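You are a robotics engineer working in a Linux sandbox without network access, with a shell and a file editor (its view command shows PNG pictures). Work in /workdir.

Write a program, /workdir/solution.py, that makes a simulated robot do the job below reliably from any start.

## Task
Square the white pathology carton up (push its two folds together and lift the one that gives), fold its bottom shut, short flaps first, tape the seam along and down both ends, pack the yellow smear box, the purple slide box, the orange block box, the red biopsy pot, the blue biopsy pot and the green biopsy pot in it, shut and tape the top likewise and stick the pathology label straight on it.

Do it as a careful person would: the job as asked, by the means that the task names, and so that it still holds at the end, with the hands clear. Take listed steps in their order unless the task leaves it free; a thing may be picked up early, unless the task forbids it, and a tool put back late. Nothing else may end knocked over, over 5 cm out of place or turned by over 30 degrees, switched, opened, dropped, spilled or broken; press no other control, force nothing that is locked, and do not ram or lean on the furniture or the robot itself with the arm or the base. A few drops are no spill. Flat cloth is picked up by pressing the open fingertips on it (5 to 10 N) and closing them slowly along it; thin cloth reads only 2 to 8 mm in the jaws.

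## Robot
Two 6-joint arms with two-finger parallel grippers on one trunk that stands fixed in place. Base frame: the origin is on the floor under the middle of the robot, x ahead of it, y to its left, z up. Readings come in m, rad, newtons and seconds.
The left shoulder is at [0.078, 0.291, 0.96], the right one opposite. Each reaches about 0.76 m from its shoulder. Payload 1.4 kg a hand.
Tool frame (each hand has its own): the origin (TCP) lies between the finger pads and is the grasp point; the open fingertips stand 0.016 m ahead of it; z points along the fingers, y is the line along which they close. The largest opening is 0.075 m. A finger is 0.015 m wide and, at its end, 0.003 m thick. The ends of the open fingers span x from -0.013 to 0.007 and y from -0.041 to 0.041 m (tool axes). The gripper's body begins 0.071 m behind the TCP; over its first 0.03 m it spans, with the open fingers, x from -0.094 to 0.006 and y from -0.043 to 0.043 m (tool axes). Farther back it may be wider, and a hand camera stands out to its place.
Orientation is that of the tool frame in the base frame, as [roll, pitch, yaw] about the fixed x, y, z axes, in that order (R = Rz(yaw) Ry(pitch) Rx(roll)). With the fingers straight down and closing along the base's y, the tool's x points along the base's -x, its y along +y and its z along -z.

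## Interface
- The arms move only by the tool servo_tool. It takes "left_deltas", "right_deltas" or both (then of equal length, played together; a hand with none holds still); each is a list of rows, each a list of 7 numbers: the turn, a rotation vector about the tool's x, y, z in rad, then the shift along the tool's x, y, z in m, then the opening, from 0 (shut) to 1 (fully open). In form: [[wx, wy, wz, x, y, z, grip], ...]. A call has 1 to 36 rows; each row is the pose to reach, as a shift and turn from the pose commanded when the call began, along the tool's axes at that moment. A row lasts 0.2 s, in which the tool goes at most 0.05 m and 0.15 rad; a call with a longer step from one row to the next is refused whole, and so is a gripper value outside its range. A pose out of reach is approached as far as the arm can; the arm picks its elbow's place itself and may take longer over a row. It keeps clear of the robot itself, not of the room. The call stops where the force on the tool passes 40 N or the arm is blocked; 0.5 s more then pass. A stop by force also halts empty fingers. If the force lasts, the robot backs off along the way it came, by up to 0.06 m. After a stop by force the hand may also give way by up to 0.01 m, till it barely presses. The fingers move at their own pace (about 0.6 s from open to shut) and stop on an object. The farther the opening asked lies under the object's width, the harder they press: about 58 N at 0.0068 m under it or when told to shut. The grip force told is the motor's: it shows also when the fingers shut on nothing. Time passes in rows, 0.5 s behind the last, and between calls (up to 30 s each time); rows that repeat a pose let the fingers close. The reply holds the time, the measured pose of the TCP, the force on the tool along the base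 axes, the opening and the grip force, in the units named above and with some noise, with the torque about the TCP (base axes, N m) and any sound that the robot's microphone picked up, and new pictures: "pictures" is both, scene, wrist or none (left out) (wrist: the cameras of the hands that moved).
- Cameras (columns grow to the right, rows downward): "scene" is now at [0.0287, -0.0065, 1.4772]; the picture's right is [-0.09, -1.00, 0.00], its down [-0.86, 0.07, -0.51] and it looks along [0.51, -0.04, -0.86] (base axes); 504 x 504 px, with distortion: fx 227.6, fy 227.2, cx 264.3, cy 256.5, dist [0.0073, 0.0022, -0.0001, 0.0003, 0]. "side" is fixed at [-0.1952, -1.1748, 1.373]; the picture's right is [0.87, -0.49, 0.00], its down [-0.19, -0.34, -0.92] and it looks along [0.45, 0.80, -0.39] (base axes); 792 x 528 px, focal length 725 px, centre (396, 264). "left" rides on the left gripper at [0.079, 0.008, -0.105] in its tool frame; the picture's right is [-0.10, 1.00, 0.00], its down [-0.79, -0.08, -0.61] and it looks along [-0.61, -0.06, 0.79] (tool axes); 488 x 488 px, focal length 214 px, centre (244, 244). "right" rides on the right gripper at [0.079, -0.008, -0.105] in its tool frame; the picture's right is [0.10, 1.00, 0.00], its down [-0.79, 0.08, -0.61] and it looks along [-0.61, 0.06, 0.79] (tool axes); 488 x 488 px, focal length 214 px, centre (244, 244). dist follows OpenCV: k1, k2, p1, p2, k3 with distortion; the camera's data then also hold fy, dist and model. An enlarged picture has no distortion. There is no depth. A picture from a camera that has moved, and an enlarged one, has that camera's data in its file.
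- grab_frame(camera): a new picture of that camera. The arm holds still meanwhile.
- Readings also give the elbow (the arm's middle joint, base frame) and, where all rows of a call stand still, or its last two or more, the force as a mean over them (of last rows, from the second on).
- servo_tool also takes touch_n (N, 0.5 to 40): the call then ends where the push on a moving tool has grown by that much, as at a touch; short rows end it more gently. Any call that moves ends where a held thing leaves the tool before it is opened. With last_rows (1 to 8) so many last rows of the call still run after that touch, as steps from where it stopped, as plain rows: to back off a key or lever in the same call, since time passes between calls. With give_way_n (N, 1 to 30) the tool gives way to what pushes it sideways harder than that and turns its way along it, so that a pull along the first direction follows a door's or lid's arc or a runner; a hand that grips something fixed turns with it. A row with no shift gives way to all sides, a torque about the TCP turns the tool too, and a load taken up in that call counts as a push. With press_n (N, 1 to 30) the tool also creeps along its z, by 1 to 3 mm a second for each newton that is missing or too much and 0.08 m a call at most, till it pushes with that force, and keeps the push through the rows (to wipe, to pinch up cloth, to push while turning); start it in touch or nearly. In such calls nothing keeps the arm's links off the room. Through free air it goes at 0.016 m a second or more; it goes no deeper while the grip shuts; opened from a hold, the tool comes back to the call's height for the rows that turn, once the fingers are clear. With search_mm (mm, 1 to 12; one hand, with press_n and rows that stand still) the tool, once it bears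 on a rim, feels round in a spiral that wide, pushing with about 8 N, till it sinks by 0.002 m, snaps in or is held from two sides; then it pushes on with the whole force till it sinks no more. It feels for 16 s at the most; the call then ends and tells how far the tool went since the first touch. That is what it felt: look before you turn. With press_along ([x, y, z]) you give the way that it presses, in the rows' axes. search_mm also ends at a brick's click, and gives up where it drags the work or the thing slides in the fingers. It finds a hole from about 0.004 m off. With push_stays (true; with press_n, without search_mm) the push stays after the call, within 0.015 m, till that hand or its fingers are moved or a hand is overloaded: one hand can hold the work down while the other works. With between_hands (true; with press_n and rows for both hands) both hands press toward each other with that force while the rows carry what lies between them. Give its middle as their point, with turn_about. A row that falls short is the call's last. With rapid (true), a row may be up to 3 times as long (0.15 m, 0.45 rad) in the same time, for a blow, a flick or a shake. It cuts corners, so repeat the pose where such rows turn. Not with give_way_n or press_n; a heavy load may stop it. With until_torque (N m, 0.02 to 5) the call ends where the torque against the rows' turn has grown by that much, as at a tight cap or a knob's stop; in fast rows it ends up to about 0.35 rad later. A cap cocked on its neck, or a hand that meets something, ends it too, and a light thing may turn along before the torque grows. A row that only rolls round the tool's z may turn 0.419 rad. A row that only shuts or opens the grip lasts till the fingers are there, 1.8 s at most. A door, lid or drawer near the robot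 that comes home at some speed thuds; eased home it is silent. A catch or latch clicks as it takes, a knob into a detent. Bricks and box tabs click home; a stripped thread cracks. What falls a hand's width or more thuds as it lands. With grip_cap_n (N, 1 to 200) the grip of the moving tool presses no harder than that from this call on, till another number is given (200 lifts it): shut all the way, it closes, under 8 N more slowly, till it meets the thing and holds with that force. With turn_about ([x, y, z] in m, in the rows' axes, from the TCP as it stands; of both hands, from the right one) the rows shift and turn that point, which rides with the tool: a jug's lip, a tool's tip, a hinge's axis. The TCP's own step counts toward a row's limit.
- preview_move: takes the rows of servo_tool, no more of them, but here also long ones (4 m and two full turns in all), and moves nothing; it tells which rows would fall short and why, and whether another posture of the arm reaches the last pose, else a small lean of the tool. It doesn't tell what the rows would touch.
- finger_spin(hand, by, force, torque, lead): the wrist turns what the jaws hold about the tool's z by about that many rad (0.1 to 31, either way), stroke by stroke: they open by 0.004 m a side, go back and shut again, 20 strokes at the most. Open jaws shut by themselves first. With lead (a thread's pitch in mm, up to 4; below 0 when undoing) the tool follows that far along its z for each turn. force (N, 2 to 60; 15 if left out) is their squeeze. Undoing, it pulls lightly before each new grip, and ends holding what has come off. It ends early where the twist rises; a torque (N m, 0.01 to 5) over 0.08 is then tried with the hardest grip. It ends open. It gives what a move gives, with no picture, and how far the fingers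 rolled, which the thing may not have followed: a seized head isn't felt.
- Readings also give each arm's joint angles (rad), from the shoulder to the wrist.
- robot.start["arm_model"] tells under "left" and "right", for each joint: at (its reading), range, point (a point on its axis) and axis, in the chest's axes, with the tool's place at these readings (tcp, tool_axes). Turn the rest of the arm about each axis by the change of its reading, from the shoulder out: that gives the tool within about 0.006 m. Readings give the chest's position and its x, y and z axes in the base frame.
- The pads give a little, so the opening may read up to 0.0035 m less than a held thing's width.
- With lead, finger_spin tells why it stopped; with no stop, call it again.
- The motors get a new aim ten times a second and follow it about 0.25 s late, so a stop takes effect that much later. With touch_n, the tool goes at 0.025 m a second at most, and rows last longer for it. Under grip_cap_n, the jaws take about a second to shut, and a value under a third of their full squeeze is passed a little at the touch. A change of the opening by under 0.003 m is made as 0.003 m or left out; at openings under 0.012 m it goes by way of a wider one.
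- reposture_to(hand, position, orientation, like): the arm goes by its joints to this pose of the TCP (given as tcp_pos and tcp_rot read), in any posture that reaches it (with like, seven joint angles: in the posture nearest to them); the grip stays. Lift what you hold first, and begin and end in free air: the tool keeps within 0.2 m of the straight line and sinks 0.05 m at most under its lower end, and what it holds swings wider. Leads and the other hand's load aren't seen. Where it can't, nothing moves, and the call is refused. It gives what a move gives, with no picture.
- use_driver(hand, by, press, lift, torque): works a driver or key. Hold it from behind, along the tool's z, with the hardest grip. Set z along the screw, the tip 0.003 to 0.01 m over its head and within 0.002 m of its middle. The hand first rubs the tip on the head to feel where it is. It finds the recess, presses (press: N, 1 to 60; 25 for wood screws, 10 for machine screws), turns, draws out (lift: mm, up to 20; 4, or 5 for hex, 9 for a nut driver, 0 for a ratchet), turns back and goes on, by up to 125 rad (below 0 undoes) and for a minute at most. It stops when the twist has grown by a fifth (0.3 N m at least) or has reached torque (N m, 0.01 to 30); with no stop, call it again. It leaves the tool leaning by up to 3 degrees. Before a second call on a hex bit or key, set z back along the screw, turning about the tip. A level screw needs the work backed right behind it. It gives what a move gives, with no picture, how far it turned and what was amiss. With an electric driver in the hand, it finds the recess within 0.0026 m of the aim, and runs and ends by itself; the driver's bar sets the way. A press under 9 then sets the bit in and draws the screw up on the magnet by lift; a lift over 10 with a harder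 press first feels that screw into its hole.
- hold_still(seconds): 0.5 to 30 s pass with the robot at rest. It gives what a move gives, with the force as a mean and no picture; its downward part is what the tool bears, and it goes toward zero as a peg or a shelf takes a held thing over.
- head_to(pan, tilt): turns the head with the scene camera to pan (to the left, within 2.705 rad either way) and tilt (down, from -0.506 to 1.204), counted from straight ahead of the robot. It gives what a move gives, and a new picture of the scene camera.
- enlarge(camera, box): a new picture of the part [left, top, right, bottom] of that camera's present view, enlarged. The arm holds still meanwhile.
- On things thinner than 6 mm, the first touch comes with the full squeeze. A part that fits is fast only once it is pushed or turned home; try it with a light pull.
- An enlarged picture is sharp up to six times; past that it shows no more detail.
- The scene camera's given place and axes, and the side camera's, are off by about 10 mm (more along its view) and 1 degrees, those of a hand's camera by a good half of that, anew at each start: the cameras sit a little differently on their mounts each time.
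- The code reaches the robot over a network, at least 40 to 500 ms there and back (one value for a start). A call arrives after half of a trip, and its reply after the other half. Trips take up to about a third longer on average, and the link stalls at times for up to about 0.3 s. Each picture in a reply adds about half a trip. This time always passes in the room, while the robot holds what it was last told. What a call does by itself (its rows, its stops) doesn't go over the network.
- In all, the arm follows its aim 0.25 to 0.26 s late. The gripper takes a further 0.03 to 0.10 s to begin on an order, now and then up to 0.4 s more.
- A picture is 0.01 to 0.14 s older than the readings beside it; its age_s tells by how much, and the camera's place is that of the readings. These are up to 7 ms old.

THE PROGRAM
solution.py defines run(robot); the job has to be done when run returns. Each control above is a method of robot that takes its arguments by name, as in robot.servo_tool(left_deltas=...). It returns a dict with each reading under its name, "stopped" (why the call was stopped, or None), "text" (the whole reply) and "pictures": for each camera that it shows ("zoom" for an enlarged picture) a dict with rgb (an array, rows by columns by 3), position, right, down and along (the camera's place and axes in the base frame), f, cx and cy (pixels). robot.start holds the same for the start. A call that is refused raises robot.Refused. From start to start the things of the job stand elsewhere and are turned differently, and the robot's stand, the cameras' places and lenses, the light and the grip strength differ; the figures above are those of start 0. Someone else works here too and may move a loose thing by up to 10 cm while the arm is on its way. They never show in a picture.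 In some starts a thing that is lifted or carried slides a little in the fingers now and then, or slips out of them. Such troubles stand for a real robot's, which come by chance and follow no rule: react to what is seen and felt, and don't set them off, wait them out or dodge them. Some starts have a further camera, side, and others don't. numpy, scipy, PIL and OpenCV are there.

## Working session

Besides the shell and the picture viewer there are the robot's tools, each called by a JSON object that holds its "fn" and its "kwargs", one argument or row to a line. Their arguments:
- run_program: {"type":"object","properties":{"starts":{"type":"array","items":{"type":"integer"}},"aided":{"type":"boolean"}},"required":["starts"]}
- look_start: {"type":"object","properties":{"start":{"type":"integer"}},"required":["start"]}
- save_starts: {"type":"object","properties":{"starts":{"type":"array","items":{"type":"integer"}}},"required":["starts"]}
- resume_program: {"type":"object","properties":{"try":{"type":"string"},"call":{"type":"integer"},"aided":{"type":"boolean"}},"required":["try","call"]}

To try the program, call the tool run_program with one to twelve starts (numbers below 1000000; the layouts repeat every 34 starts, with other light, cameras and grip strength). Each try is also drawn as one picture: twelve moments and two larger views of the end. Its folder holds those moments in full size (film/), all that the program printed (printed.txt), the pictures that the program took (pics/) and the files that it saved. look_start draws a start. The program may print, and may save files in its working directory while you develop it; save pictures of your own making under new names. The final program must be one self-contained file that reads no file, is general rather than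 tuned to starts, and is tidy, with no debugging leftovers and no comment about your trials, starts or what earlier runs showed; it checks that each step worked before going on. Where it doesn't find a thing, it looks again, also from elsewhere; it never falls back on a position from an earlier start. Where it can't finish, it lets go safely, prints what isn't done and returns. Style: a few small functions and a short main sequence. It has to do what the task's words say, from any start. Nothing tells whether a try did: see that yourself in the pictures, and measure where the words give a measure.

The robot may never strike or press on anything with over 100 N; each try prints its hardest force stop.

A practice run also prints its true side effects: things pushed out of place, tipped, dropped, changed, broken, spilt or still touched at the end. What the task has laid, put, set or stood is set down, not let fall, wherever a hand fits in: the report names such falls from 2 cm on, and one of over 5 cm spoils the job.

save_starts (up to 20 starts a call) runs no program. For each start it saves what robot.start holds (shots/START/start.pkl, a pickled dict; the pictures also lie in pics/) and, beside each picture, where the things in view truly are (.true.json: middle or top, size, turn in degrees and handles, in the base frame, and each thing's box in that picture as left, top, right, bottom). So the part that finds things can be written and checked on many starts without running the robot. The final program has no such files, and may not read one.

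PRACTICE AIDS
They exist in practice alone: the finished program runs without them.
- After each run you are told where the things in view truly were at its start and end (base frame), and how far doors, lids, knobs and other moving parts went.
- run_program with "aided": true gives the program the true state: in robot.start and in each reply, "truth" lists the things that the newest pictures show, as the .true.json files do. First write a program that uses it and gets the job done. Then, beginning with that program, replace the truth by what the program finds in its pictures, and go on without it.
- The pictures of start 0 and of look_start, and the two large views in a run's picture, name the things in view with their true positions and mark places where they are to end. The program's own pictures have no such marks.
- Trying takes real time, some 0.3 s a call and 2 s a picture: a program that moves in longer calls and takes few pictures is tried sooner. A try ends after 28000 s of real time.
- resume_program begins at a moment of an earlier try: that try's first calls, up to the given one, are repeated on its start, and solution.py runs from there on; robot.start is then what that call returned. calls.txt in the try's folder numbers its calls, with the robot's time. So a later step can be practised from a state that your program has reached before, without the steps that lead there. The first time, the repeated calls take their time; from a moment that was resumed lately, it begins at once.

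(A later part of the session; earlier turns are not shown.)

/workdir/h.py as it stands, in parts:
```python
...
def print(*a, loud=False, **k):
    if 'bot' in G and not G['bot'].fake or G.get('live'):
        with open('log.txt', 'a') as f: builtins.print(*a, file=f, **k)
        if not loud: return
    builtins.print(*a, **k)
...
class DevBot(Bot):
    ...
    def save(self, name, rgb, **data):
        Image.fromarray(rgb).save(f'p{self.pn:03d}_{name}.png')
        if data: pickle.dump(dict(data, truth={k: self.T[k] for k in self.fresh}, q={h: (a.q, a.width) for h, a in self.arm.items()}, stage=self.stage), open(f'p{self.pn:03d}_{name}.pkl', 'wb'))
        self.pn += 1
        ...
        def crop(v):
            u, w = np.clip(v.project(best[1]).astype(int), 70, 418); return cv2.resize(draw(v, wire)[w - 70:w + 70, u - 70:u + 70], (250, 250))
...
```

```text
truly, at the start (base frame, m): yellow smear box middle [0.339, 0.453, 0.755], turned -92.0 degrees; white pathology carton inside top [0.371, 0.003, 0.818], turned -95.0 degrees; purple slide box middle [0.508, 0.44, 0.759], turned -91.0 degrees; orange block box middle [0.424, 0.447, 0.761], turned -98.0 degrees; red biopsy pot middle [0.501, 0.346, 0.765], turned -94.0 degrees; blue biopsy pot middle [0.416, 0.352, 0.765], turned -94.0 degrees; green biopsy pot middle [0.332, 0.358, 0.765], turned -94.0 degrees; pathology label middle [0.41, -0.512, 0.815], turned -73.0 degrees; white pathology carton front bottom flap middle [0.327, 0.007, 0.742], turned to 0.0 degrees (shut 90.0, open 0.0); white pathology carton left bottom flap middle [0.334, 0.041, 0.748], turned to 0.0 degrees (shut 90.0, open 0.0); white pathology carton back bottom flap middle [0.314, -0.143, 0.751], turned to 0.0 degrees (shut 90.0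, open 0.0); white pathology carton left wall middle [0.419, 0.034, 0.748], turned to 2.0 degrees (shut 90.0, open 0.0); white pathology carton right bottom flap middle [0.315, -0.178, 0.744], turned to -0.0 degrees (shut 90.0, open 0.0); white pathology carton back wall middle [0.403, -0.15, 0.751], turned to 178.0 degrees (shut 90.0, open 0.0); white pathology carton right wall middle [0.4, -0.186, 0.744], turned to 2.0 degrees (shut 90.0, open 0.0); white pathology carton left top flap middle [0.503, 0.027, 0.748], turned to 0.0 degrees (shut 90.0, open 0.0)
truly, at the end (base frame, m): white pathology carton middle [0.434, 0.017, 0.792], turned 88.0 degrees; yellow smear box middle [0.473, 0.02, 0.756], turned -93.0 degrees; white pathology carton inside top [0.511, 0.014, 0.748], turned 88.0 degrees; purple slide box middle [0.545, 0.019, 0.76], turned -91.0 degrees; orange block box middle [0.482, 0.091, 0.764], turned -94.0 degrees; red biopsy pot middle [0.551, 0.087, 0.768], turned 71.0 degrees; blue biopsy pot middle [0.542, -0.051, 0.768], turned -118.0 degrees; green biopsy pot middle [0.472, -0.05, 0.768], turned -126.0 degrees; pathology label middle [0.47, 0.013, 0.845], turned -2.0 degrees; label feeder middle [0.435, -0.504, 0.777], turned -73.0 degrees; specimen tray middle [0.421, 0.407, 0.746], turned -94.0 degrees; red tape gun middle [0.449, -0.336, 0.769], turned -1.0 degrees
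truly, parts that move: white pathology carton front bottom flap turns from 90 (shut) to 0 (open) degrees: 0 at the start, -0.5 to 90.3 on the way, 90 at the end; white pathology carton left bottom flap turns from 90 (shut) to 0 (open) degrees: 0 at the start, 0 to 147.4 on the way, 89.7 at the end; white pathology carton back bottom flap turns from 90 (shut) to 0 (open) degrees: 0 at the start, -14.3 to 90.3 on the way, 90 at the end; white pathology carton left wall turns from 90 (shut) to 0 (open) degrees: 2 at the start, 2 to 135 on the way, 88.8 at the end; white pathology carton right bottom flap turns from 90 (shut) to 0 (open) degrees: -0 at the start, -0 to 142.9 on the way, 89.7 at the end; white pathology carton back wall turns from 90 (shut) to 0 (open) degrees: 178 at the start, 45 to 178 on the way, 91.2 at the end; white pathology carton right wall turns from 90 (shut) to 0 (open) degrees: 2 at the start, 2 to 135 on the way, 88.8 at the end; white pathology carton left top flap turns from 90 (shut) to 0 (open) degrees: 0 at the start, -0.6 to 130 on the way, 89.9 at the end
pack has not worked: stopped in row 7 (left hand): the held thing left the tool; the commanded pose is now the measured one.
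pack has not worked: stopped in row 7 (left hand): the held thing left the tool; the commanded pose is now the measured one.
Done.

start 1031: the program ran to its end; ended at 1918 s after 1206 calls; force stops 0; side effects: none; picture: runs/127_start1031/film.png
truly, at the start (base frame, m): white pathology carton middle [0.46, -0.03, 0.742], turned -90.0 degrees; yellow smear box middle [0.367, 0.25, 0.755], turned -38.0 degrees; white pathology carton inside top [0.415, -0.03, 0.818], turned -90.0 degrees; purple slide box middle [0.476, 0.38, 0.759], turned -37.0 degrees; orange block box middle [0.421, 0.315, 0.761], turned -44.0 degrees; red biopsy pot middle [0.549, 0.318, 0.765], turned -40.0 degrees; blue biopsy pot middle [0.494, 0.253, 0.765], turned -40.0 degrees; green biopsy pot middle [0.439, 0.189, 0.765], turned -40.0 degrees; pathology label middle [0.464, -0.54, 0.815], turned -90.0 degrees; white pathology carton front bottom flap middle [0.371, -0.03, 0.742], turned to 0.0 degrees (shut 90.0, open 0.0); white pathology carton left bottom flap middle [0.375, 0.005, 0.748], turned to 0.0 degrees (shut 90.0, open 0.0); white pathology carton back bottom flap middle [0.371, -0.18, 0.751], turned to 0.0 degrees (shut 90.0, open 0.0); white pathology carton right bottom flap middle [0.375, -0.215, 0.744], turned to -0.0 degrees (shut 90.0, open 0.0); white pathology carton left wall middle [0.46, 0.005, 0.748], turned to 2.0 degrees (shut 90.0, open 0.0); white pathology carton back wall middle [0.46, -0.18, 0.751], turned to 178.0 degrees (shut 90.0, open 0.0); white pathology carton right wall middle [0.46, -0.215, 0.744], turned to 2.0 degrees (shut 90.0, open 0.0)
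truly, at the end (base frame, m): white pathology carton middle [0.439, -0.008, 0.792], turned 92.0 degrees; yellow smear box middle [0.472, -0.003, 0.756], turned 94.0 degrees; white pathology carton inside top [0.515, -0.005, 0.748], turned 92.0 degrees; purple slide box middle [0.539, 0.001, 0.76], turned 94.0 degrees; orange block box middle [0.476, 0.069, 0.764], turned 92.0 degrees; red biopsy pot middle [0.546, 0.066, 0.768], turned 129.0 degrees; blue biopsy pot middle [0.548, -0.071, 0.768], turned -39.0 degrees; green biopsy pot middle [0.476, -0.07, 0.768], turned -32.0 degrees; pathology label middle [0.485, -0.01, 0.845], turned 2.0 degrees; label feeder middle [0.49, -0.54, 0.777], turned -90.0 degrees; red tape gun middle [0.491, -0.394, 0.769], turned 1.0 degrees; specimen tray middle [0.447, 0.299, 0.746], turned -44.0 degrees
truly, parts that move: white pathology carton front bottom flap turns from 90 (shut) to 0 (open) degrees: 0 at the start, -0.9 to 90.3 on the way, 90 at the end; white pathology carton left bottom flap turns from 90 (shut) to 0 (open) degrees: 0 at the start, 0 to 148.7 on the way, 89.7 at the end; white pathology carton back bottom flap turns from 90 (shut) to 0 (open) degrees: 0 at the start, -22.1 to 90.3 on the way, 90 at the end; white pathology carton right bottom flap turns from 90 (shut) to 0 (open) degrees: -0 at the start, -0 to 146 on the way, 89.7 at the end; white pathology carton left wall turns from 90 (shut) to 0 (open) degrees: 2 at the start, 2 to 135 on the way, 89.6 at the end; white pathology carton back wall turns from 90 (shut) to 0 (open) degrees: 178 at the start, 45 to 178 on the way, 90.4 at the end; white pathology carton right wall turns from 90 (shut) to 0 (open) degrees: 2 at the start, 2 to 135 on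 the way, 89.6 at the end; white pathology carton left top flap turns from 90 (shut) to 0 (open) degrees: 0 at the start, -3.5 to 130 on the way, 89.9 at the end
fold_long_flaps has not worked: the short flaps do not go down.
fold_long_flaps has not worked: the long flaps do not stay down.
Done.

start 1032: the program ran to its end; ended at 1844 s after 1139 calls; force stops 0; side effects: none; picture: runs/127_start1032/film.png
truly, at the start (base frame, m): white pathology carton middle [0.445, 0.148, 0.742], turned -88.0 degrees; yellow smear box middle [0.31, 0.479, 0.755], turned -85.0 degrees; white pathology carton inside top [0.401, 0.147, 0.818], turned -88.0 degrees; purple slide box middle [0.479, 0.49, 0.759], turned -84.0 degrees; orange block box middle [0.395, 0.485, 0.761], turned -91.0 degrees; red biopsy pot middle [0.485, 0.395, 0.765], turned -87.0 degrees; blue biopsy pot middle [0.4, 0.39, 0.765], turned -87.0 degrees; green biopsy pot middle [0.316, 0.385, 0.765], turned -87.0 degrees; pathology label middle [0.4, -0.431, 0.815], turned -73.0 degrees; white pathology carton back bottom flap middle [0.361, -0.004, 0.751], turned to 0.0 degrees (shut 90.0, open 0.0); white pathology carton front bottom flap middle [0.357, 0.146, 0.742], turned to 0.0 degrees (shut 90.0, open 0.0); white pathology carton left bottom flap middle [0.36, 0.181, 0.748], turned to 0.0 degrees (shut 90.0, open 0.0); white pathology carton back wall middle [0.45, -0.002, 0.751], turned to 178.0 degrees (shut 90.0, open 0.0); specimen tray middle [0.397, 0.445, 0.746], turned -87.0 degrees; white pathology carton left wall middle [0.445, 0.183, 0.748], turned to 2.0 degrees (shut 90.0, open 0.0); white pathology carton back top flap middle [0.538, 0.001, 0.751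], turned to 0.0 degrees (shut 90.0, open 0.0)
truly, at the end (base frame, m): white pathology carton middle [0.433, 0.027, 0.792], turned 89.0 degrees; yellow smear box middle [0.467, 0.031, 0.756], turned -87.0 degrees; white pathology carton inside top [0.51, 0.026, 0.748], turned 89.0 degrees; purple slide box middle [0.545, 0.028, 0.762], turned -91.0 degrees; orange block box middle [0.474, 0.103, 0.764], turned -89.0 degrees; red biopsy pot middle [0.543, 0.095, 0.768], turned 66.0 degrees; blue biopsy pot middle [0.537, -0.039, 0.768], turned -111.0 degrees; green biopsy pot middle [0.472, -0.046, 0.768], turned -112.0 degrees; pathology label middle [0.474, 0.022, 0.845], turned -1.0 degrees; specimen tray middle [0.397, 0.445, 0.746], turned -87.0 degrees; label feeder middle [0.425, -0.423, 0.777], turned -73.0 degrees
truly, parts that move: white pathology carton back bottom flap turns from 90 (shut) to 0 (open) degrees: 0 at the start, -12.6 to 90.3 on the way, 90 at the end; white pathology carton front bottom flap turns from 90 (shut) to 0 (open) degrees: 0 at the start, -1.4 to 90.3 on the way, 90 at the end; white pathology carton left bottom flap turns from 90 (shut) to 0 (open) degrees: 0 at the start, 0 to 148.6 on the way, 89.7 at the end; white pathology carton back wall turns from 90 (shut) to 0 (open) degrees: 178 at the start, 45 to 178 on the way, 90.1 at the end; white pathology carton left wall turns from 90 (shut) to 0 (open) degrees: 2 at the start, 2 to 135 on the way, 89.9 at the end; white pathology carton back top flap turns from 90 (shut) to 0 (open) degrees: 0 at the start, -0.5 to 90.3 on the way, 90.2 at the end; white pathology carton left top flap turns from 90 (shut) to 0 (open) degrees: 0 at the start, -1 to 129.9 on the way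, 89.9 at the end; white pathology carton front top flap turns from 90 (shut) to 0 (open) degrees: 0 at the start, -11.3 to 90.3 on the way, 90.2 at the end
fold_long_flaps has not worked: the long flaps do not stay down.
Done.

start 1033: the program ran to its end; ended at 1770 s after 1064 calls; force stops 0; side effects: none; picture: runs/127_start1033/film.png
truly, at the start (base frame, m): white pathology carton middle [0.488, 0.012, 0.742], turned -106.0 degrees; yellow smear box middle [0.514, 0.454, 0.755], turned -178.0 degrees; white pathology carton inside top [0.445, 0.024, 0.818], turned -106.0 degrees; purple slide box middle [0.514, 0.284, 0.759], turned -177.0 degrees; orange block box middle [0.514, 0.369, 0.761], turned 176.0 degrees; red biopsy pot middle [0.419, 0.284, 0.765], turned -180.0 degrees; blue biopsy pot middle [0.419, 0.369, 0.765], turned -180.0 degrees; green biopsy pot middle [0.419, 0.454, 0.765], turned -180.0 degrees; pathology label middle [0.485, -0.514, 0.815], turned -101.0 degrees; white pathology carton back bottom flap middle [0.361, -0.107, 0.751], turned to 0.0 degrees (shut 90.0, open 0.0); white pathology carton front bottom flap middle [0.402, 0.037, 0.742], turned to 0.0 degrees (shut 90.0, open 0.0); white pathology carton left bottom flap middle [0.416, 0.069, 0.748], turned to 0.0 degrees (shut 90.0, open 0.0); white pathology carton back wall middle [0.446, -0.132, 0.751], turned to 178.0 degrees (shut 90.0, open 0.0); white pathology carton left wall middle [0.497, 0.046, 0.748], turned to 2.0 degrees (shut 90.0, open 0.0); white pathology carton back top flap middle [0.531, -0.157, 0.751], turned to 0.0 degrees (shut 90.0, open 0.0); white pathology carton front top flap middle [0.573, -0.013, 0.742],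 turned to 0.0 degrees (shut 90.0, open 0.0)
truly, at the end (base frame, m): white pathology carton middle [0.438, 0.02, 0.792], turned 89.0 degrees; yellow smear box middle [0.477, 0.015, 0.756], turned -89.0 degrees; white pathology carton inside top [0.515, 0.018, 0.748], turned 89.0 degrees; purple slide box middle [0.546, 0.013, 0.761], turned -91.0 degrees; orange block box middle [0.488, 0.089, 0.764], turned -87.0 degrees; red biopsy pot middle [0.551, 0.079, 0.768], turned -31.0 degrees; blue biopsy pot middle [0.545, -0.048, 0.768], turned 154.0 degrees; green biopsy pot middle [0.484, -0.045, 0.768], turned 150.0 degrees; pathology label middle [0.477, 0.016, 0.845], turned -1.0 degrees; label feeder middle [0.51, -0.519, 0.777], turned -101.0 degrees; specimen tray middle [0.474, 0.369, 0.746], turned -180.0 degrees; red tape gun middle [0.478, -0.332, 0.769], turned 2.0 degrees
truly, parts that move: white pathology carton back bottom flap turns from 90 (shut) to 0 (open) degrees: 0 at the start, -13.7 to 90.3 on the way, 90 at the end; white pathology carton front bottom flap turns from 90 (shut) to 0 (open) degrees: 0 at the start, 0 to 90.3 on the way, 90 at the end; white pathology carton left bottom flap turns from 90 (shut) to 0 (open) degrees: 0 at the start, 0 to 148.1 on the way, 89.7 at the end; white pathology carton back wall turns from 90 (shut) to 0 (open) degrees: 178 at the start, 45 to 178 on the way, 91 at the end; white pathology carton left wall turns from 90 (shut) to 0 (open) degrees: 2 at the start, 2 to 135 on the way, 89 at the end; white pathology carton back top flap turns from 90 (shut) to 0 (open) degrees: 0 at the start, -1.1 to 90.3 on the way, 90.2 at the end; white pathology carton front top flap turns from 90 (shut) to 0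 (open) degrees: 0 at the start, -8.7 to 90.3 on the way, 90.2 at the end; white pathology carton left top flap turns from 90 (shut) to 0 (open) degrees: 0 at the start, -3.1 to 130 on the way, 89.9 at the end
Done.

start 1034: the program ran to its end; ended at 2262 s after 1163 calls; force stops 0; side effects: none; picture: runs/127_start1034/film.png
truly, at the start (base frame, m): white pathology carton middle [0.47, 0.032, 0.742], turned -78.0 degrees; yellow smear box middle [0.385, 0.374, 0.755], turned -71.0 degrees; white pathology carton inside top [0.427, 0.023, 0.818], turned -78.0 degrees; purple slide box middle [0.547, 0.423, 0.759], turned -70.0 degrees; orange block box middle [0.466, 0.399, 0.761], turned -77.0 degrees; red biopsy pot middle [0.575, 0.333, 0.765], turned -73.0 degrees; blue biopsy pot middle [0.494, 0.308, 0.765], turned -73.0 degrees; green biopsy pot middle [0.412, 0.283, 0.765], turned -73.0 degrees; pathology label middle [0.495, -0.501, 0.815], turned -81.0 degrees; white pathology carton front bottom flap middle [0.384, 0.013, 0.742], turned to 0.0 degrees (shut 90.0, open 0.0); white pathology carton left bottom flap middle [0.38, 0.048, 0.748], turned to 0.0 degrees (shut 90.0, open 0.0); white pathology carton back bottom flap middle [0.415, -0.133, 0.751], turned to 0.0 degrees (shut 90.0, open 0.0); white pathology carton right bottom flap middle [0.427, -0.167, 0.744], turned to -0.0 degrees (shut 90.0, open 0.0); white pathology carton left wall middle [0.463, 0.066, 0.748], turned to 2.0 degrees (shut 90.0, open 0.0); white pathology carton back wall middle [0.502, -0.114, 0.751], turned to 178.0 degrees (shut 90.0, open 0.0); white pathology carton right wall middle [0.51, -0.149, 0.744], turned to 2.0 degrees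 (shut 90.0, open 0.0)
truly, at the end (base frame, m): white pathology carton middle [0.431, 0.017, 0.792], turned 91.0 degrees; yellow smear box middle [0.468, 0.022, 0.756], turned 92.0 degrees; white pathology carton inside top [0.508, 0.019, 0.748], turned 91.0 degrees; purple slide box middle [0.539, 0.025, 0.761], turned -86.0 degrees; orange block box middle [0.471, 0.093, 0.775], turned 91.0 degrees; red biopsy pot middle [0.546, 0.09, 0.768], turned 26.0 degrees; blue biopsy pot middle [0.498, -0.042, 0.768], turned -66.0 degrees; green biopsy pot middle [0.457, -0.051, 0.768], turned -78.0 degrees; pathology label middle [0.476, 0.015, 0.845], turned 1.0 degrees; label feeder middle [0.521, -0.497, 0.777], turned -81.0 degrees; specimen tray middle [0.478, 0.36, 0.746], turned -73.0 degrees; red tape gun middle [0.506, -0.327, 0.769], turned 7.0 degrees
truly, parts that move: white pathology carton front bottom flap turns from 90 (shut) to 0 (open) degrees: 0 at the start, -0.3 to 90.3 on the way, 90 at the end; white pathology carton left bottom flap turns from 90 (shut) to 0 (open) degrees: 0 at the start, 0 to 147.3 on the way, 89.7 at the end; white pathology carton back bottom flap turns from 90 (shut) to 0 (open) degrees: 0 at the start, -18.3 to 90.3 on the way, 90 at the end; white pathology carton right bottom flap turns from 90 (shut) to 0 (open) degrees: -0 at the start, -0 to 141.8 on the way, 89.7 at the end; white pathology carton left wall turns from 90 (shut) to 0 (open) degrees: 2 at the start, 2 to 135 on the way, 89.7 at the end; white pathology carton back wall turns from 90 (shut) to 0 (open) degrees: 178 at the start, 45 to 178 on the way, 90.3 at the end; white pathology carton right wall turns from 90 (shut) to 0 (open) degrees: 2 at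 the start, 2 to 135 on the way, 89.7 at the end; white pathology carton left top flap turns from 90 (shut) to 0 (open) degrees: 0 at the start, -2.1 to 130 on the way, 89.9 at the end
fold_long_flaps has not worked: the short flaps do not go down.
fold_long_flaps has not worked: the long flaps do not stay down.
Done.

start 1035: the program ran to its end; ended at 1765 s after 1080 calls; force stops 0; side effects: none; picture: runs/127_start1035/film.png
truly, at the start (base frame, m): white pathology carton middle [0.46, 0.12, 0.742], turned -90.0 degrees; yellow smear box middle [0.387, 0.427, 0.755], turned -59.0 degrees; white pathology carton inside top [0.415, 0.12, 0.818], turned -90.0 degrees; purple slide box middle [0.536, 0.509, 0.759], turned -58.0 degrees; orange block box middle [0.462, 0.468, 0.761], turned -65.0 degrees; red biopsy pot middle [0.582, 0.426, 0.765], turned -61.0 degrees; blue biopsy pot middle [0.507, 0.385, 0.765], turned -61.0 degrees; green biopsy pot middle [0.433, 0.344, 0.765], turned -61.0 degrees; pathology label middle [0.464, -0.39, 0.815], turned -90.0 degrees; white pathology carton back bottom flap middle [0.371, -0.03, 0.751], turned to 0.0 degrees (shut 90.0, open 0.0); white pathology carton right bottom flap middle [0.375, -0.065, 0.744], turned to -0.0 degrees (shut 90.0, open 0.0); white pathology carton front bottom flap middle [0.371, 0.12, 0.742], turned to 0.0 degrees (shut 90.0, open 0.0); white pathology carton back wall middle [0.46, -0.03, 0.751], turned to 178.0 degrees (shut 90.0, open 0.0); white pathology carton left bottom flap middle [0.375, 0.155, 0.748], turned to 0.0 degrees (shut 90.0, open 0.0); white pathology carton right wall middle [0.46, -0.065, 0.744], turned to 2.0 degrees (shut 90.0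, open 0.0); white pathology carton left wall middle [0.46, 0.155, 0.748], turned to 2.0 degrees (shut 90.0, open 0.0)
truly, at the end (base frame, m): white pathology carton middle [0.432, 0.015, 0.792], turned 89.0 degrees; yellow smear box middle [0.466, 0.008, 0.756], turned 89.0 degrees; white pathology carton inside top [0.509, 0.014, 0.748], turned 89.0 degrees; purple slide box middle [0.538, 0.019, 0.76], turned 91.0 degrees; orange block box middle [0.472, 0.084, 0.764], turned 92.0 degrees; red biopsy pot middle [0.543, 0.08, 0.768], turned 94.0 degrees; blue biopsy pot middle [0.535, -0.055, 0.768], turned -84.0 degrees; green biopsy pot middle [0.472, -0.06, 0.768], turned -74.0 degrees; pathology label middle [0.468, 0.017, 0.845], turned -1.0 degrees; specimen tray middle [0.481, 0.433, 0.746], turned -61.0 degrees; label feeder middle [0.49, -0.39, 0.777], turned -90.0 degrees
truly, parts that move: white pathology carton back bottom flap turns from 90 (shut) to 0 (open) degrees: 0 at the start, -23.1 to 90.3 on the way, 90 at the end; white pathology carton right bottom flap turns from 90 (shut) to 0 (open) degrees: -0 at the start, -0 to 147 on the way, 89.7 at the end; white pathology carton front bottom flap turns from 90 (shut) to 0 (open) degrees: 0 at the start, 0 to 90.3 on the way, 90 at the end; white pathology carton back wall turns from 90 (shut) to 0 (open) degrees: 178 at the start, 45 to 178 on the way, 90.3 at the end; white pathology carton left bottom flap turns from 90 (shut) to 0 (open) degrees: 0 at the start, 0 to 148.1 on the way, 89.7 at the end; white pathology carton right wall turns from 90 (shut) to 0 (open) degrees: 2 at the start, 2 to 135 on the way, 89.7 at the end; white pathology carton left wall turns from 90 (shut) to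 0 (open) degrees: 2 at the start, 2 to 135 on the way, 89.8 at the end; white pathology carton left top flap turns from 90 (shut) to 0 (open) degrees: 0 at the start, -1.7 to 130 on the way, 89.9 at the end
fold_long_flaps has not worked: the long flaps do not stay down.
Done.
```

```bash
cd /workdir && cp solution.py safe_127.py && mkdir -p old_src22 && cp src/*.py old_src22/; head -c 300 solution.py; ls runs/127_start1024 runs/127_start1024/film; ls runs/127_start1024/pics | wc -l; ls runs/127_start1024/pics | sort -n | tail -8; cat tools_m.py
```

```text
"""Squares a flat carton up, shuts and tapes its bottom, packs it, shuts and tapes its top and labels it."""
import contextlib
import copy
import itertools
import re

import cv2
import numpy as np
from scipy.spatial.transform import Rotation

HANDS = ('left', 'right')
ENDS = (('left', 1), ('right', runs/127_start1024:
calls.txt
film
film.png
pics
printed.txt
solution.py

runs/127_start1024/film:
00_0s.png
01_531s.png
02_965s.png
03_1178s.png
04_1251s.png
05_1355s.png
06_1472s.png
07_1583s.png
08_1623s.png
09_1681s.png
10_1729s.png
11_1767s.png
638
1098_scene.json
1098_scene.png
1099_zoom.json
1099_zoom.png
1100_scene.json
1100_scene.png
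1101_zoom.json
1101_zoom.png
import sys
from PIL import Image
def mont(files,out,cols=2,scale=1.0):
    ims=[Image.open(f).convert('RGB') for f in files]
    if scale!=1: ims=[i.resize((int(i.width*scale),int(i.height*scale)),Image.LANCZOS) for i in ims]
    W=max(i.width for i in ims);H=max(i.height for i in ims)
    rows=(len(ims)+cols-1)//cols
    o=Image.new('RGB',(W*cols,H*rows))
    for k,im in enumerate(ims): o.paste(im,((k%cols)*W,(k//cols)*H))
    o.save(out)
if __name__=='__main__':
    mont(sys.argv[4:],sys.argv[1],int(sys.argv[2]),float(sys.argv[3]))
```

View /workdir/runs/127_start1034/film.png

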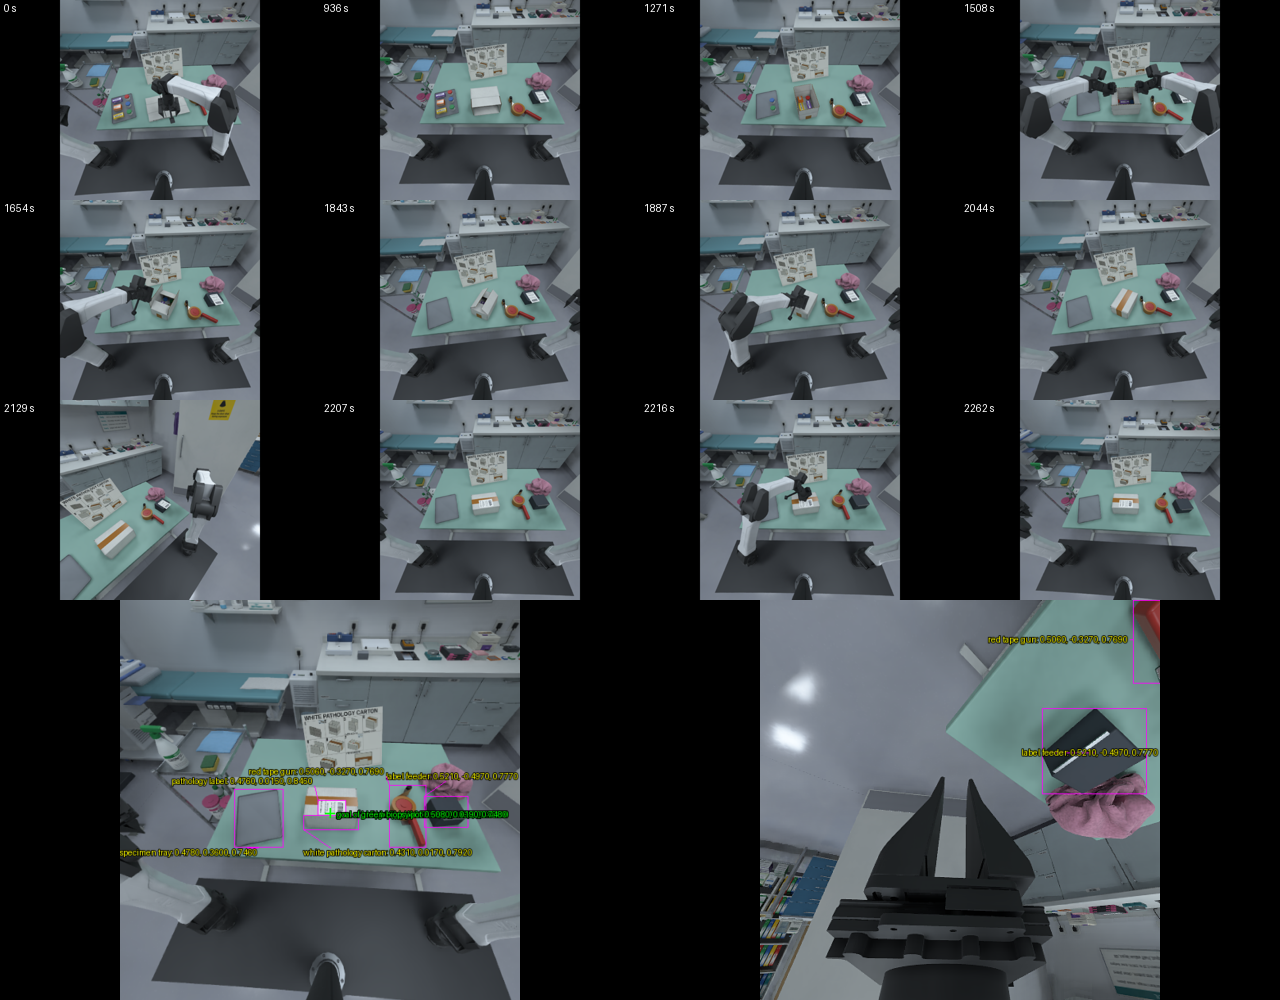

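```bash
cd /workdir && cmp solution.py safe_127.py && echo same && wc -l solution.py && grep -n "dev(\|open(\|pickle\|imwrite\|\.save(\|truth" solution.py; ls runs/127_start1034/ ; ls runs/127_start1034/pics | tail -30; cat tools_m.py
```

```text
same
2315 solution.py
calls.txt
film
film.png
pics
printed.txt
solution.py
959_scene.json
959_scene.png
960_zoom.json
960_zoom.png
963_scene.json
963_scene.png
964_zoom.json
964_zoom.png
980_scene.json
980_scene.png
981_zoom.json
981_zoom.png
982_scene.json
982_scene.png
983_zoom.json
983_zoom.png
984_scene.json
984_scene.png
985_zoom.json
985_zoom.png
987_scene.json
987_scene.png
988_zoom.json
988_zoom.png
997_scene.json
997_scene.png
998_zoom.json
998_zoom.png
999_scene.json
999_scene.png
import sys
from PIL import Image
def mont(files,out,cols=2,scale=1.0):
    ims=[Image.open(f).convert('RGB') for f in files]
    if scale!=1: ims=[i.resize((int(i.width*scale),int(i.height*scale)),Image.LANCZOS) for i in ims]
    W=max(i.width for i in ims);H=max(i.height for i in ims)
    rows=(len(ims)+cols-1)//cols
    o=Image.new('RGB',(W*cols,H*rows))
    for k,im in enumerate(ims): o.paste(im,((k%cols)*W,(k//cols)*H))
    o.save(out)
if __name__=='__main__':
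    mont(sys.argv[4:],sys.argv[1],int(sys.argv[2]),float(sys.argv[3]))
```

```bash
cd /workdir && for d in runs/127_start*; do echo "== $d"; cat $d/printed.txt | head -20; done
```

```text
== runs/127_start1024
Done.
== runs/127_start1025
Done.
== runs/127_start1026
turn_gun has not worked: stopped in row 5 (right hand): the held thing left the tool; the commanded pose is now the measured one.
Done.
== runs/127_start1027
Done.
== runs/127_start1028
Done.
== runs/127_start1029
Done.
== runs/127_start1030
pack has not worked: stopped in row 7 (left hand): the held thing left the tool; the commanded pose is now the measured one.
pack has not worked: stopped in row 7 (left hand): the held thing left the tool; the commanded pose is now the measured one.
Done.
== runs/127_start1031
fold_long_flaps has not worked: the short flaps do not go down.
fold_long_flaps has not worked: the long flaps do not stay down.
Done.
== runs/127_start1032
fold_long_flaps has not worked: the long flaps do not stay down.
Done.
== runs/127_start1033
Done.
== runs/127_start1034
fold_long_flaps has not worked: the short flaps do not go down.
fold_long_flaps has not worked: the long flaps do not stay down.
Done.
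== runs/127_start1035
fold_long_flaps has not worked: the long flaps do not stay down.
Done.
```

```bash
cd /workdir && files=""; for d in runs/127_start*; do f=$(ls $d/pics/*_zoom.png | sort -t/ -k4 -n | tail -1); files="$files $f"; done; echo $files; python tools_m.py /tmp/m.png 4 0.7 $files; python -c "
from PIL import Image; print(Image.open('/tmp/m.png').size)"; ls runs/127_start1034/film
```

```text
runs/127_start1024/pics/1101_zoom.png runs/127_start1025/pics/1209_zoom.png runs/127_start1026/pics/1196_zoom.png runs/127_start1027/pics/1145_zoom.png runs/127_start1028/pics/1153_zoom.png runs/127_start1029/pics/1121_zoom.png runs/127_start1030/pics/1135_zoom.png runs/127_start1031/pics/1237_zoom.png runs/127_start1032/pics/1167_zoom.png runs/127_start1033/pics/1094_zoom.png runs/127_start1034/pics/1194_zoom.png runs/127_start1035/pics/1110_zoom.png
(1408, 1056)
00_0s.png
01_936s.png
02_1271s.png
03_1508s.png
04_1654s.png
05_1843s.png
06_1887s.png
07_2044s.png
08_2129s.png
09_2207s.png
10_2216s.png
11_2262s.png
```

View /tmp/m.png

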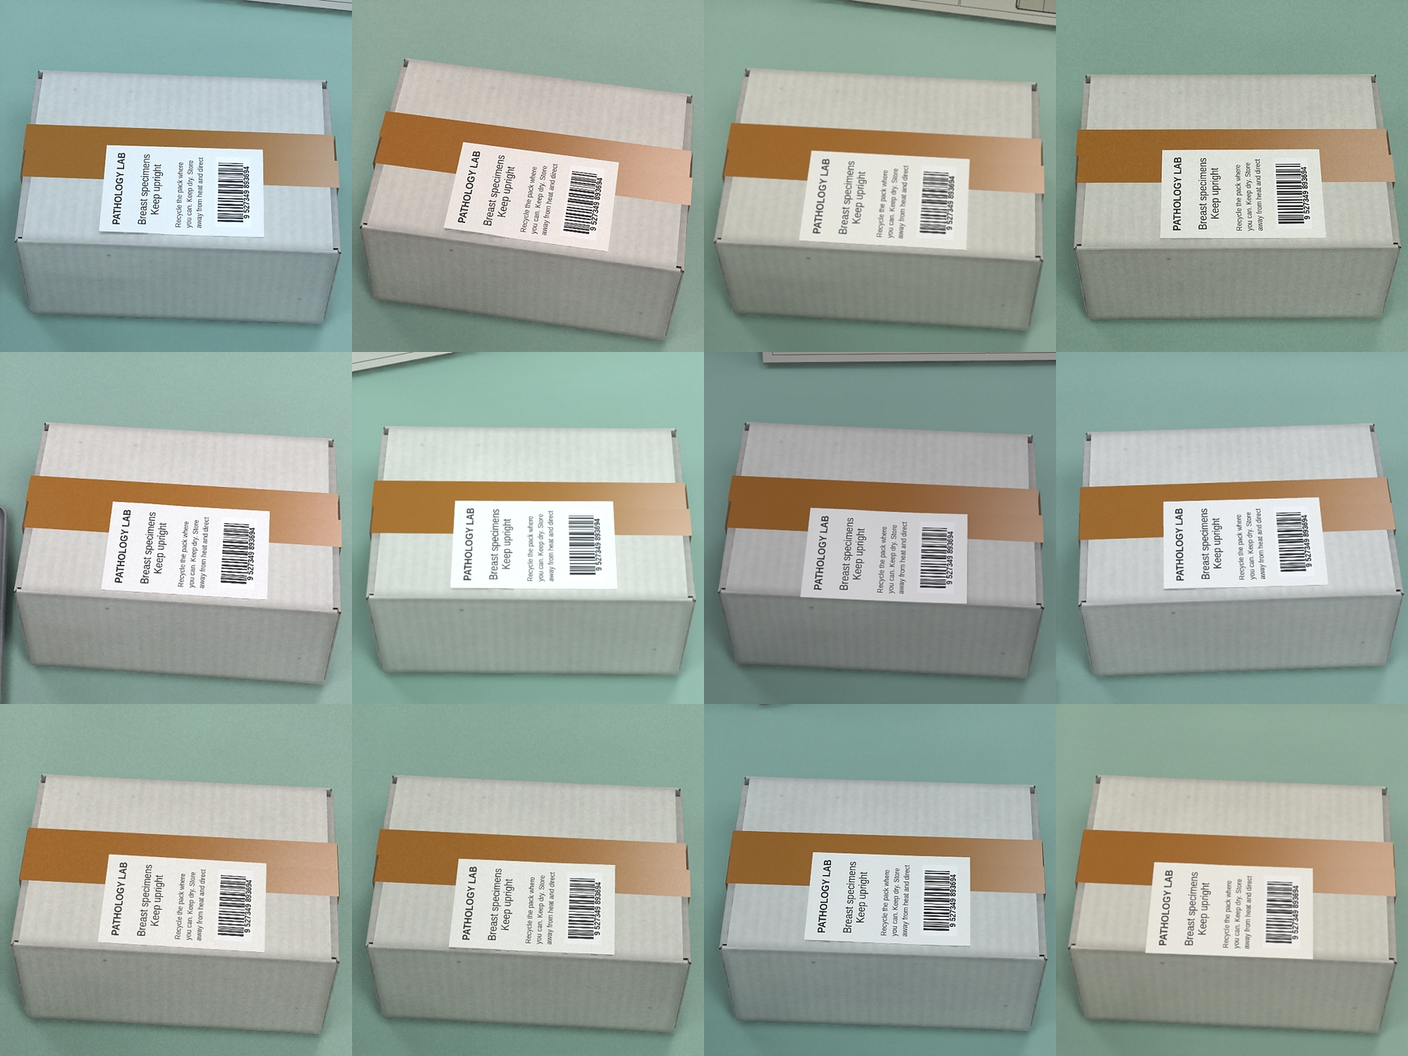

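```bash
cd /workdir && cat src/f_label.py; cat src/y_job.py
```

```text
# ---------------------------------------------------------------- the label

LABEL_U = -0.034


def label_grip(along, bend, slant):
    """Tool frame that pinches the end of a label, slanting in from its left, and bends that end up."""
    ahead, up = cosd(bend) * along - sind(bend) * Z, sind(bend) * along + cosd(bend) * Z
    z = cosd(slant) * ahead - sind(slant) * np.cross(Z, along)
    return frame(z, np.cross(up, z))


def take_label(bot, scene):
    """Pinch the label's free end, as flat as the arm can, and peel it off."""
    arm = bot.arm['right']

    def way_in(label):
        for most, bend, slant in itertools.product((1e-4, 0.003, 0.006), (40, 48, 56, 64, 72), (10, 0, 22)):
            R = label_grip(label.U, bend, slant)
            p = label.at(0.014 * cosd(bend) + 0.018 * sind(bend) - 0.057, 0, 0.018 * cosd(bend) - 0.014 * sind(bend))
            way = [(p - back * R[:, 2] + up * Z, R, 0.8) for back, up in ((0.04, 0.03), (0.03, 0), (0, 0))]
            postures = (arm.posture(*pose[:2], most) for pose in way + [(p + 0.13 * Z + 0.03 * label.U, R)])
            if all(q is not None and arm.chain.slack(q) + 20 * most > 0.08 and bot.clearance('right', q, 0.8, ['feeder']) > 0.005 for q in postures):
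                dev('say', 'bend', bend, slant, most)
                scene.slant = slant
                return way
        raise Trouble('the label is out of reach')

    arm.drop()
    bot.park()
    arm.tip = TIP
    label = approach(bot, scene.find_label, lambda label: {'right': way_in(label)[0]},
                     lambda: scene.close_up(scene.hand_view('right'), label_wire, scene.label))
    bot.move({'right': way_in(label)[1:]}, speed=0.05)
    bot.settle('right')
    dev('peek', 'at', arm.at, 0.16, 'side')
    bot.go('right', grip=0.35, grip_cap_n=200)
    bot.go('right', arm.goal + 0.009 * Z, rest=2)
    bot.go('right', arm.goal + 0.003 * Z, grip=0, rest=5)
    dev('peek', 'shut', arm.at, 0.16, 'side')
    bot.go('right', arm.goal + 0.118 * Z + 0.03 * label.U, speed=0.05)
    dev('peek', 'up', arm.at - 0.03 * Z, 0.2, 'side')
    across, _, along = turn([0, np.radians(scene.slant), 0]).T
    arm.take(0, NO_PUSH, beads(*[(TIP + side * across, TIP + side * across + 0.1 * along, 0.015) for side in (-0.03, 0.03)]))


def over_label(place):
    return place.at(0, 0, 0.03), lean(-place.U, -place.V, 32), 0


def press_label(bot, place):
    """Press the shut left fingertips on a place of the label."""
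    bot.arm['left'].tip = TIP
    bot.travel('left', *over_label(place))
    bot.settle('left')
    bot.move({'left': [(place.at(0, 0, 0.002),), (None, None, None, -7 * Z)]}, speed=0.04)


def leave_label(bot):
    bot.move({'left': [(None, None, None, NO_PUSH), (bot.arm['left'].goal + 0.05 * Z,)]}, speed=0.06)
    bot.park()


def stick_label(bot, scene):
    """Set the label's far end on the near flap and hold it there, lower the rest and draw the fingers out from under it."""
    arm = bot.arm['right']

    def laid(box, slope, up=0):
        return box.at(LABEL_U, 0.057 - 0.099 * cosd(slope), 0.004 + 0.099 * sind(slope) + up), label_grip(box.V, 45, scene.slant), 0

    fresh = not bot.tries or scene.shows_label()
    if fresh:
        take_label(bot, scene)
    elif not len(arm.cargo):
        return
    box = approach(bot, scene.find_box, lambda box: {'right': laid(box, 52, 0.025)})
    with arm.bare():
        shift, twist = scene.sight_label(arm.goal, box.V, 52)
    if fresh and not shift.any():
        raise Unseen('the label is not seen in the hand')
    arm.drop()
    dev('say', shift, twist, str(bot.T['pathology label']))
    way = [(p - shift, turn(-twist) @ R) for p, R, _ in [laid(box, 52, 0.012)] + [laid(box, slope) for slope in (52, 40, 28, 16, 6)]]
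    bot.move({'right': way[:1]}, speed=0.05)
    bot.settle('right', within=0.0015, tries=3)
    bot.move({'right': way[1:-1]}, speed=0.03)
    press_label(bot, box.moved(LABEL_U, 0.038, 0.0025, 90))
    bot.move({'right': way[-1:]}, speed=0.03)
    dev('peek', 'laid', box.top, 0.3, 'side')
    bot.go('right', grip=0.25, rest=4)
    out = arm.goal - 0.035 * unit(arm.R[:, 2] * [1, 1, 0])
    bot.move({'right': [(out,), (out + 0.04 * Z,)]}, speed=0.04)
    leave_label(bot)


def rub_label(bot, scene):
    """Press the label on in its middle, then rub it all over with the fingertips."""
    bot.use(TIP)
    label = approach(bot, scene.find_stuck_label, lambda label: {'left': over_label(label)})
    press_label(bot, label)
    strokes = [(-0.05, 0), (0.05, 0)] + [(u * way, v) for v, way in ((0.026, 1), (0.009, -1), (-0.009, 1), (-0.026, -1)) for u in (0.05, -0.05)]
    bot.move({'left': [(label.at(u, v, 0.002),) for u, v in strokes]}, speed=0.04)
    dev('peek', 'rubbed', label.top, 0.3, 'side')
    leave_label(bot)
    if abs(wrap(scene.find_stuck_label().angle - scene.box.angle - 90)) > 5:
        raise Trouble('the label is not straight')
    dev('say', str(bot.T['pathology label']))


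# ---------------------------------------------------------------- the job

def survey(bot, scene):
    bot.park()
    scene.calibrate()
    scene.survey()


def calibrate(bot, scene, h):
    scene.calibrate_hand(h)


TRIES = 8
MISHAPS = Trouble, ValueError, IndexError, cv2.error
CONTENTS = [(pack, name) for name in ITEMS]
JOB = {'finding the things': [(survey,), (calibrate, 'left'), (calibrate, 'right')],
       'squaring the carton up': [(square_up,), (stand_up, UPTURNED)],
       'shutting and taping the bottom': [(fold_short_flaps,), (turn_gun,), (fold_long_flaps,), (tape,)],
       'packing': [(tip_over,), (stand_up, UPRIGHT), *CONTENTS[:4], (swap_ends,), *CONTENTS[4:]],
       'shutting and taping the top': [(fold_short_flaps,), (fold_long_flaps,), (tape,), (turn_box,), (return_gun,)],
       'labelling': [(stick_label,), (rub_label,)]}


def persist(bot, scene, step, *details):
    """Do a step; when it does not work, withdraw and begin it again."""
    for attempt in range(TRIES):
        bot.tries = attempt
        try:
            return step(bot, scene, *details)
        except MISHAPS as trouble:
            print(f'{step.__name__} has not worked: {trouble}.')
            dev('retry', trouble)
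            with contextlib.suppress(*MISHAPS):
                withdraw(bot)
            if attempt == TRIES - 1:
                raise


def run(robot):
    bot = Bot(robot)
    scene = Scene(bot)
    for k, steps in enumerate(JOB.values()):
        try:
            for step in steps:
                persist(bot, scene, *step)
        except MISHAPS as trouble:
            print(f'Stopped: {trouble}. Not done:', ', '.join(list(JOB)[k:]))
            return
    print('Done.')
```

```bash
cd /workdir && python - <<'E'
from PIL import Image
fs=['runs/127_start1030/pics/1135_zoom.png','runs/127_start1033/pics/1094_zoom.png','runs/127_start1035/pics/1110_zoom.png']
o=Image.new('RGB',(1200,900))
for k,f in enumerate(fs):
    im=Image.open(f).convert('RGB').crop((100,310,400,385)).resize((1200,300),Image.LANCZOS)
    o.paste(im,(0,300*k))
o.save('/tmp/m.png')
E
```

```text
(no output)
```

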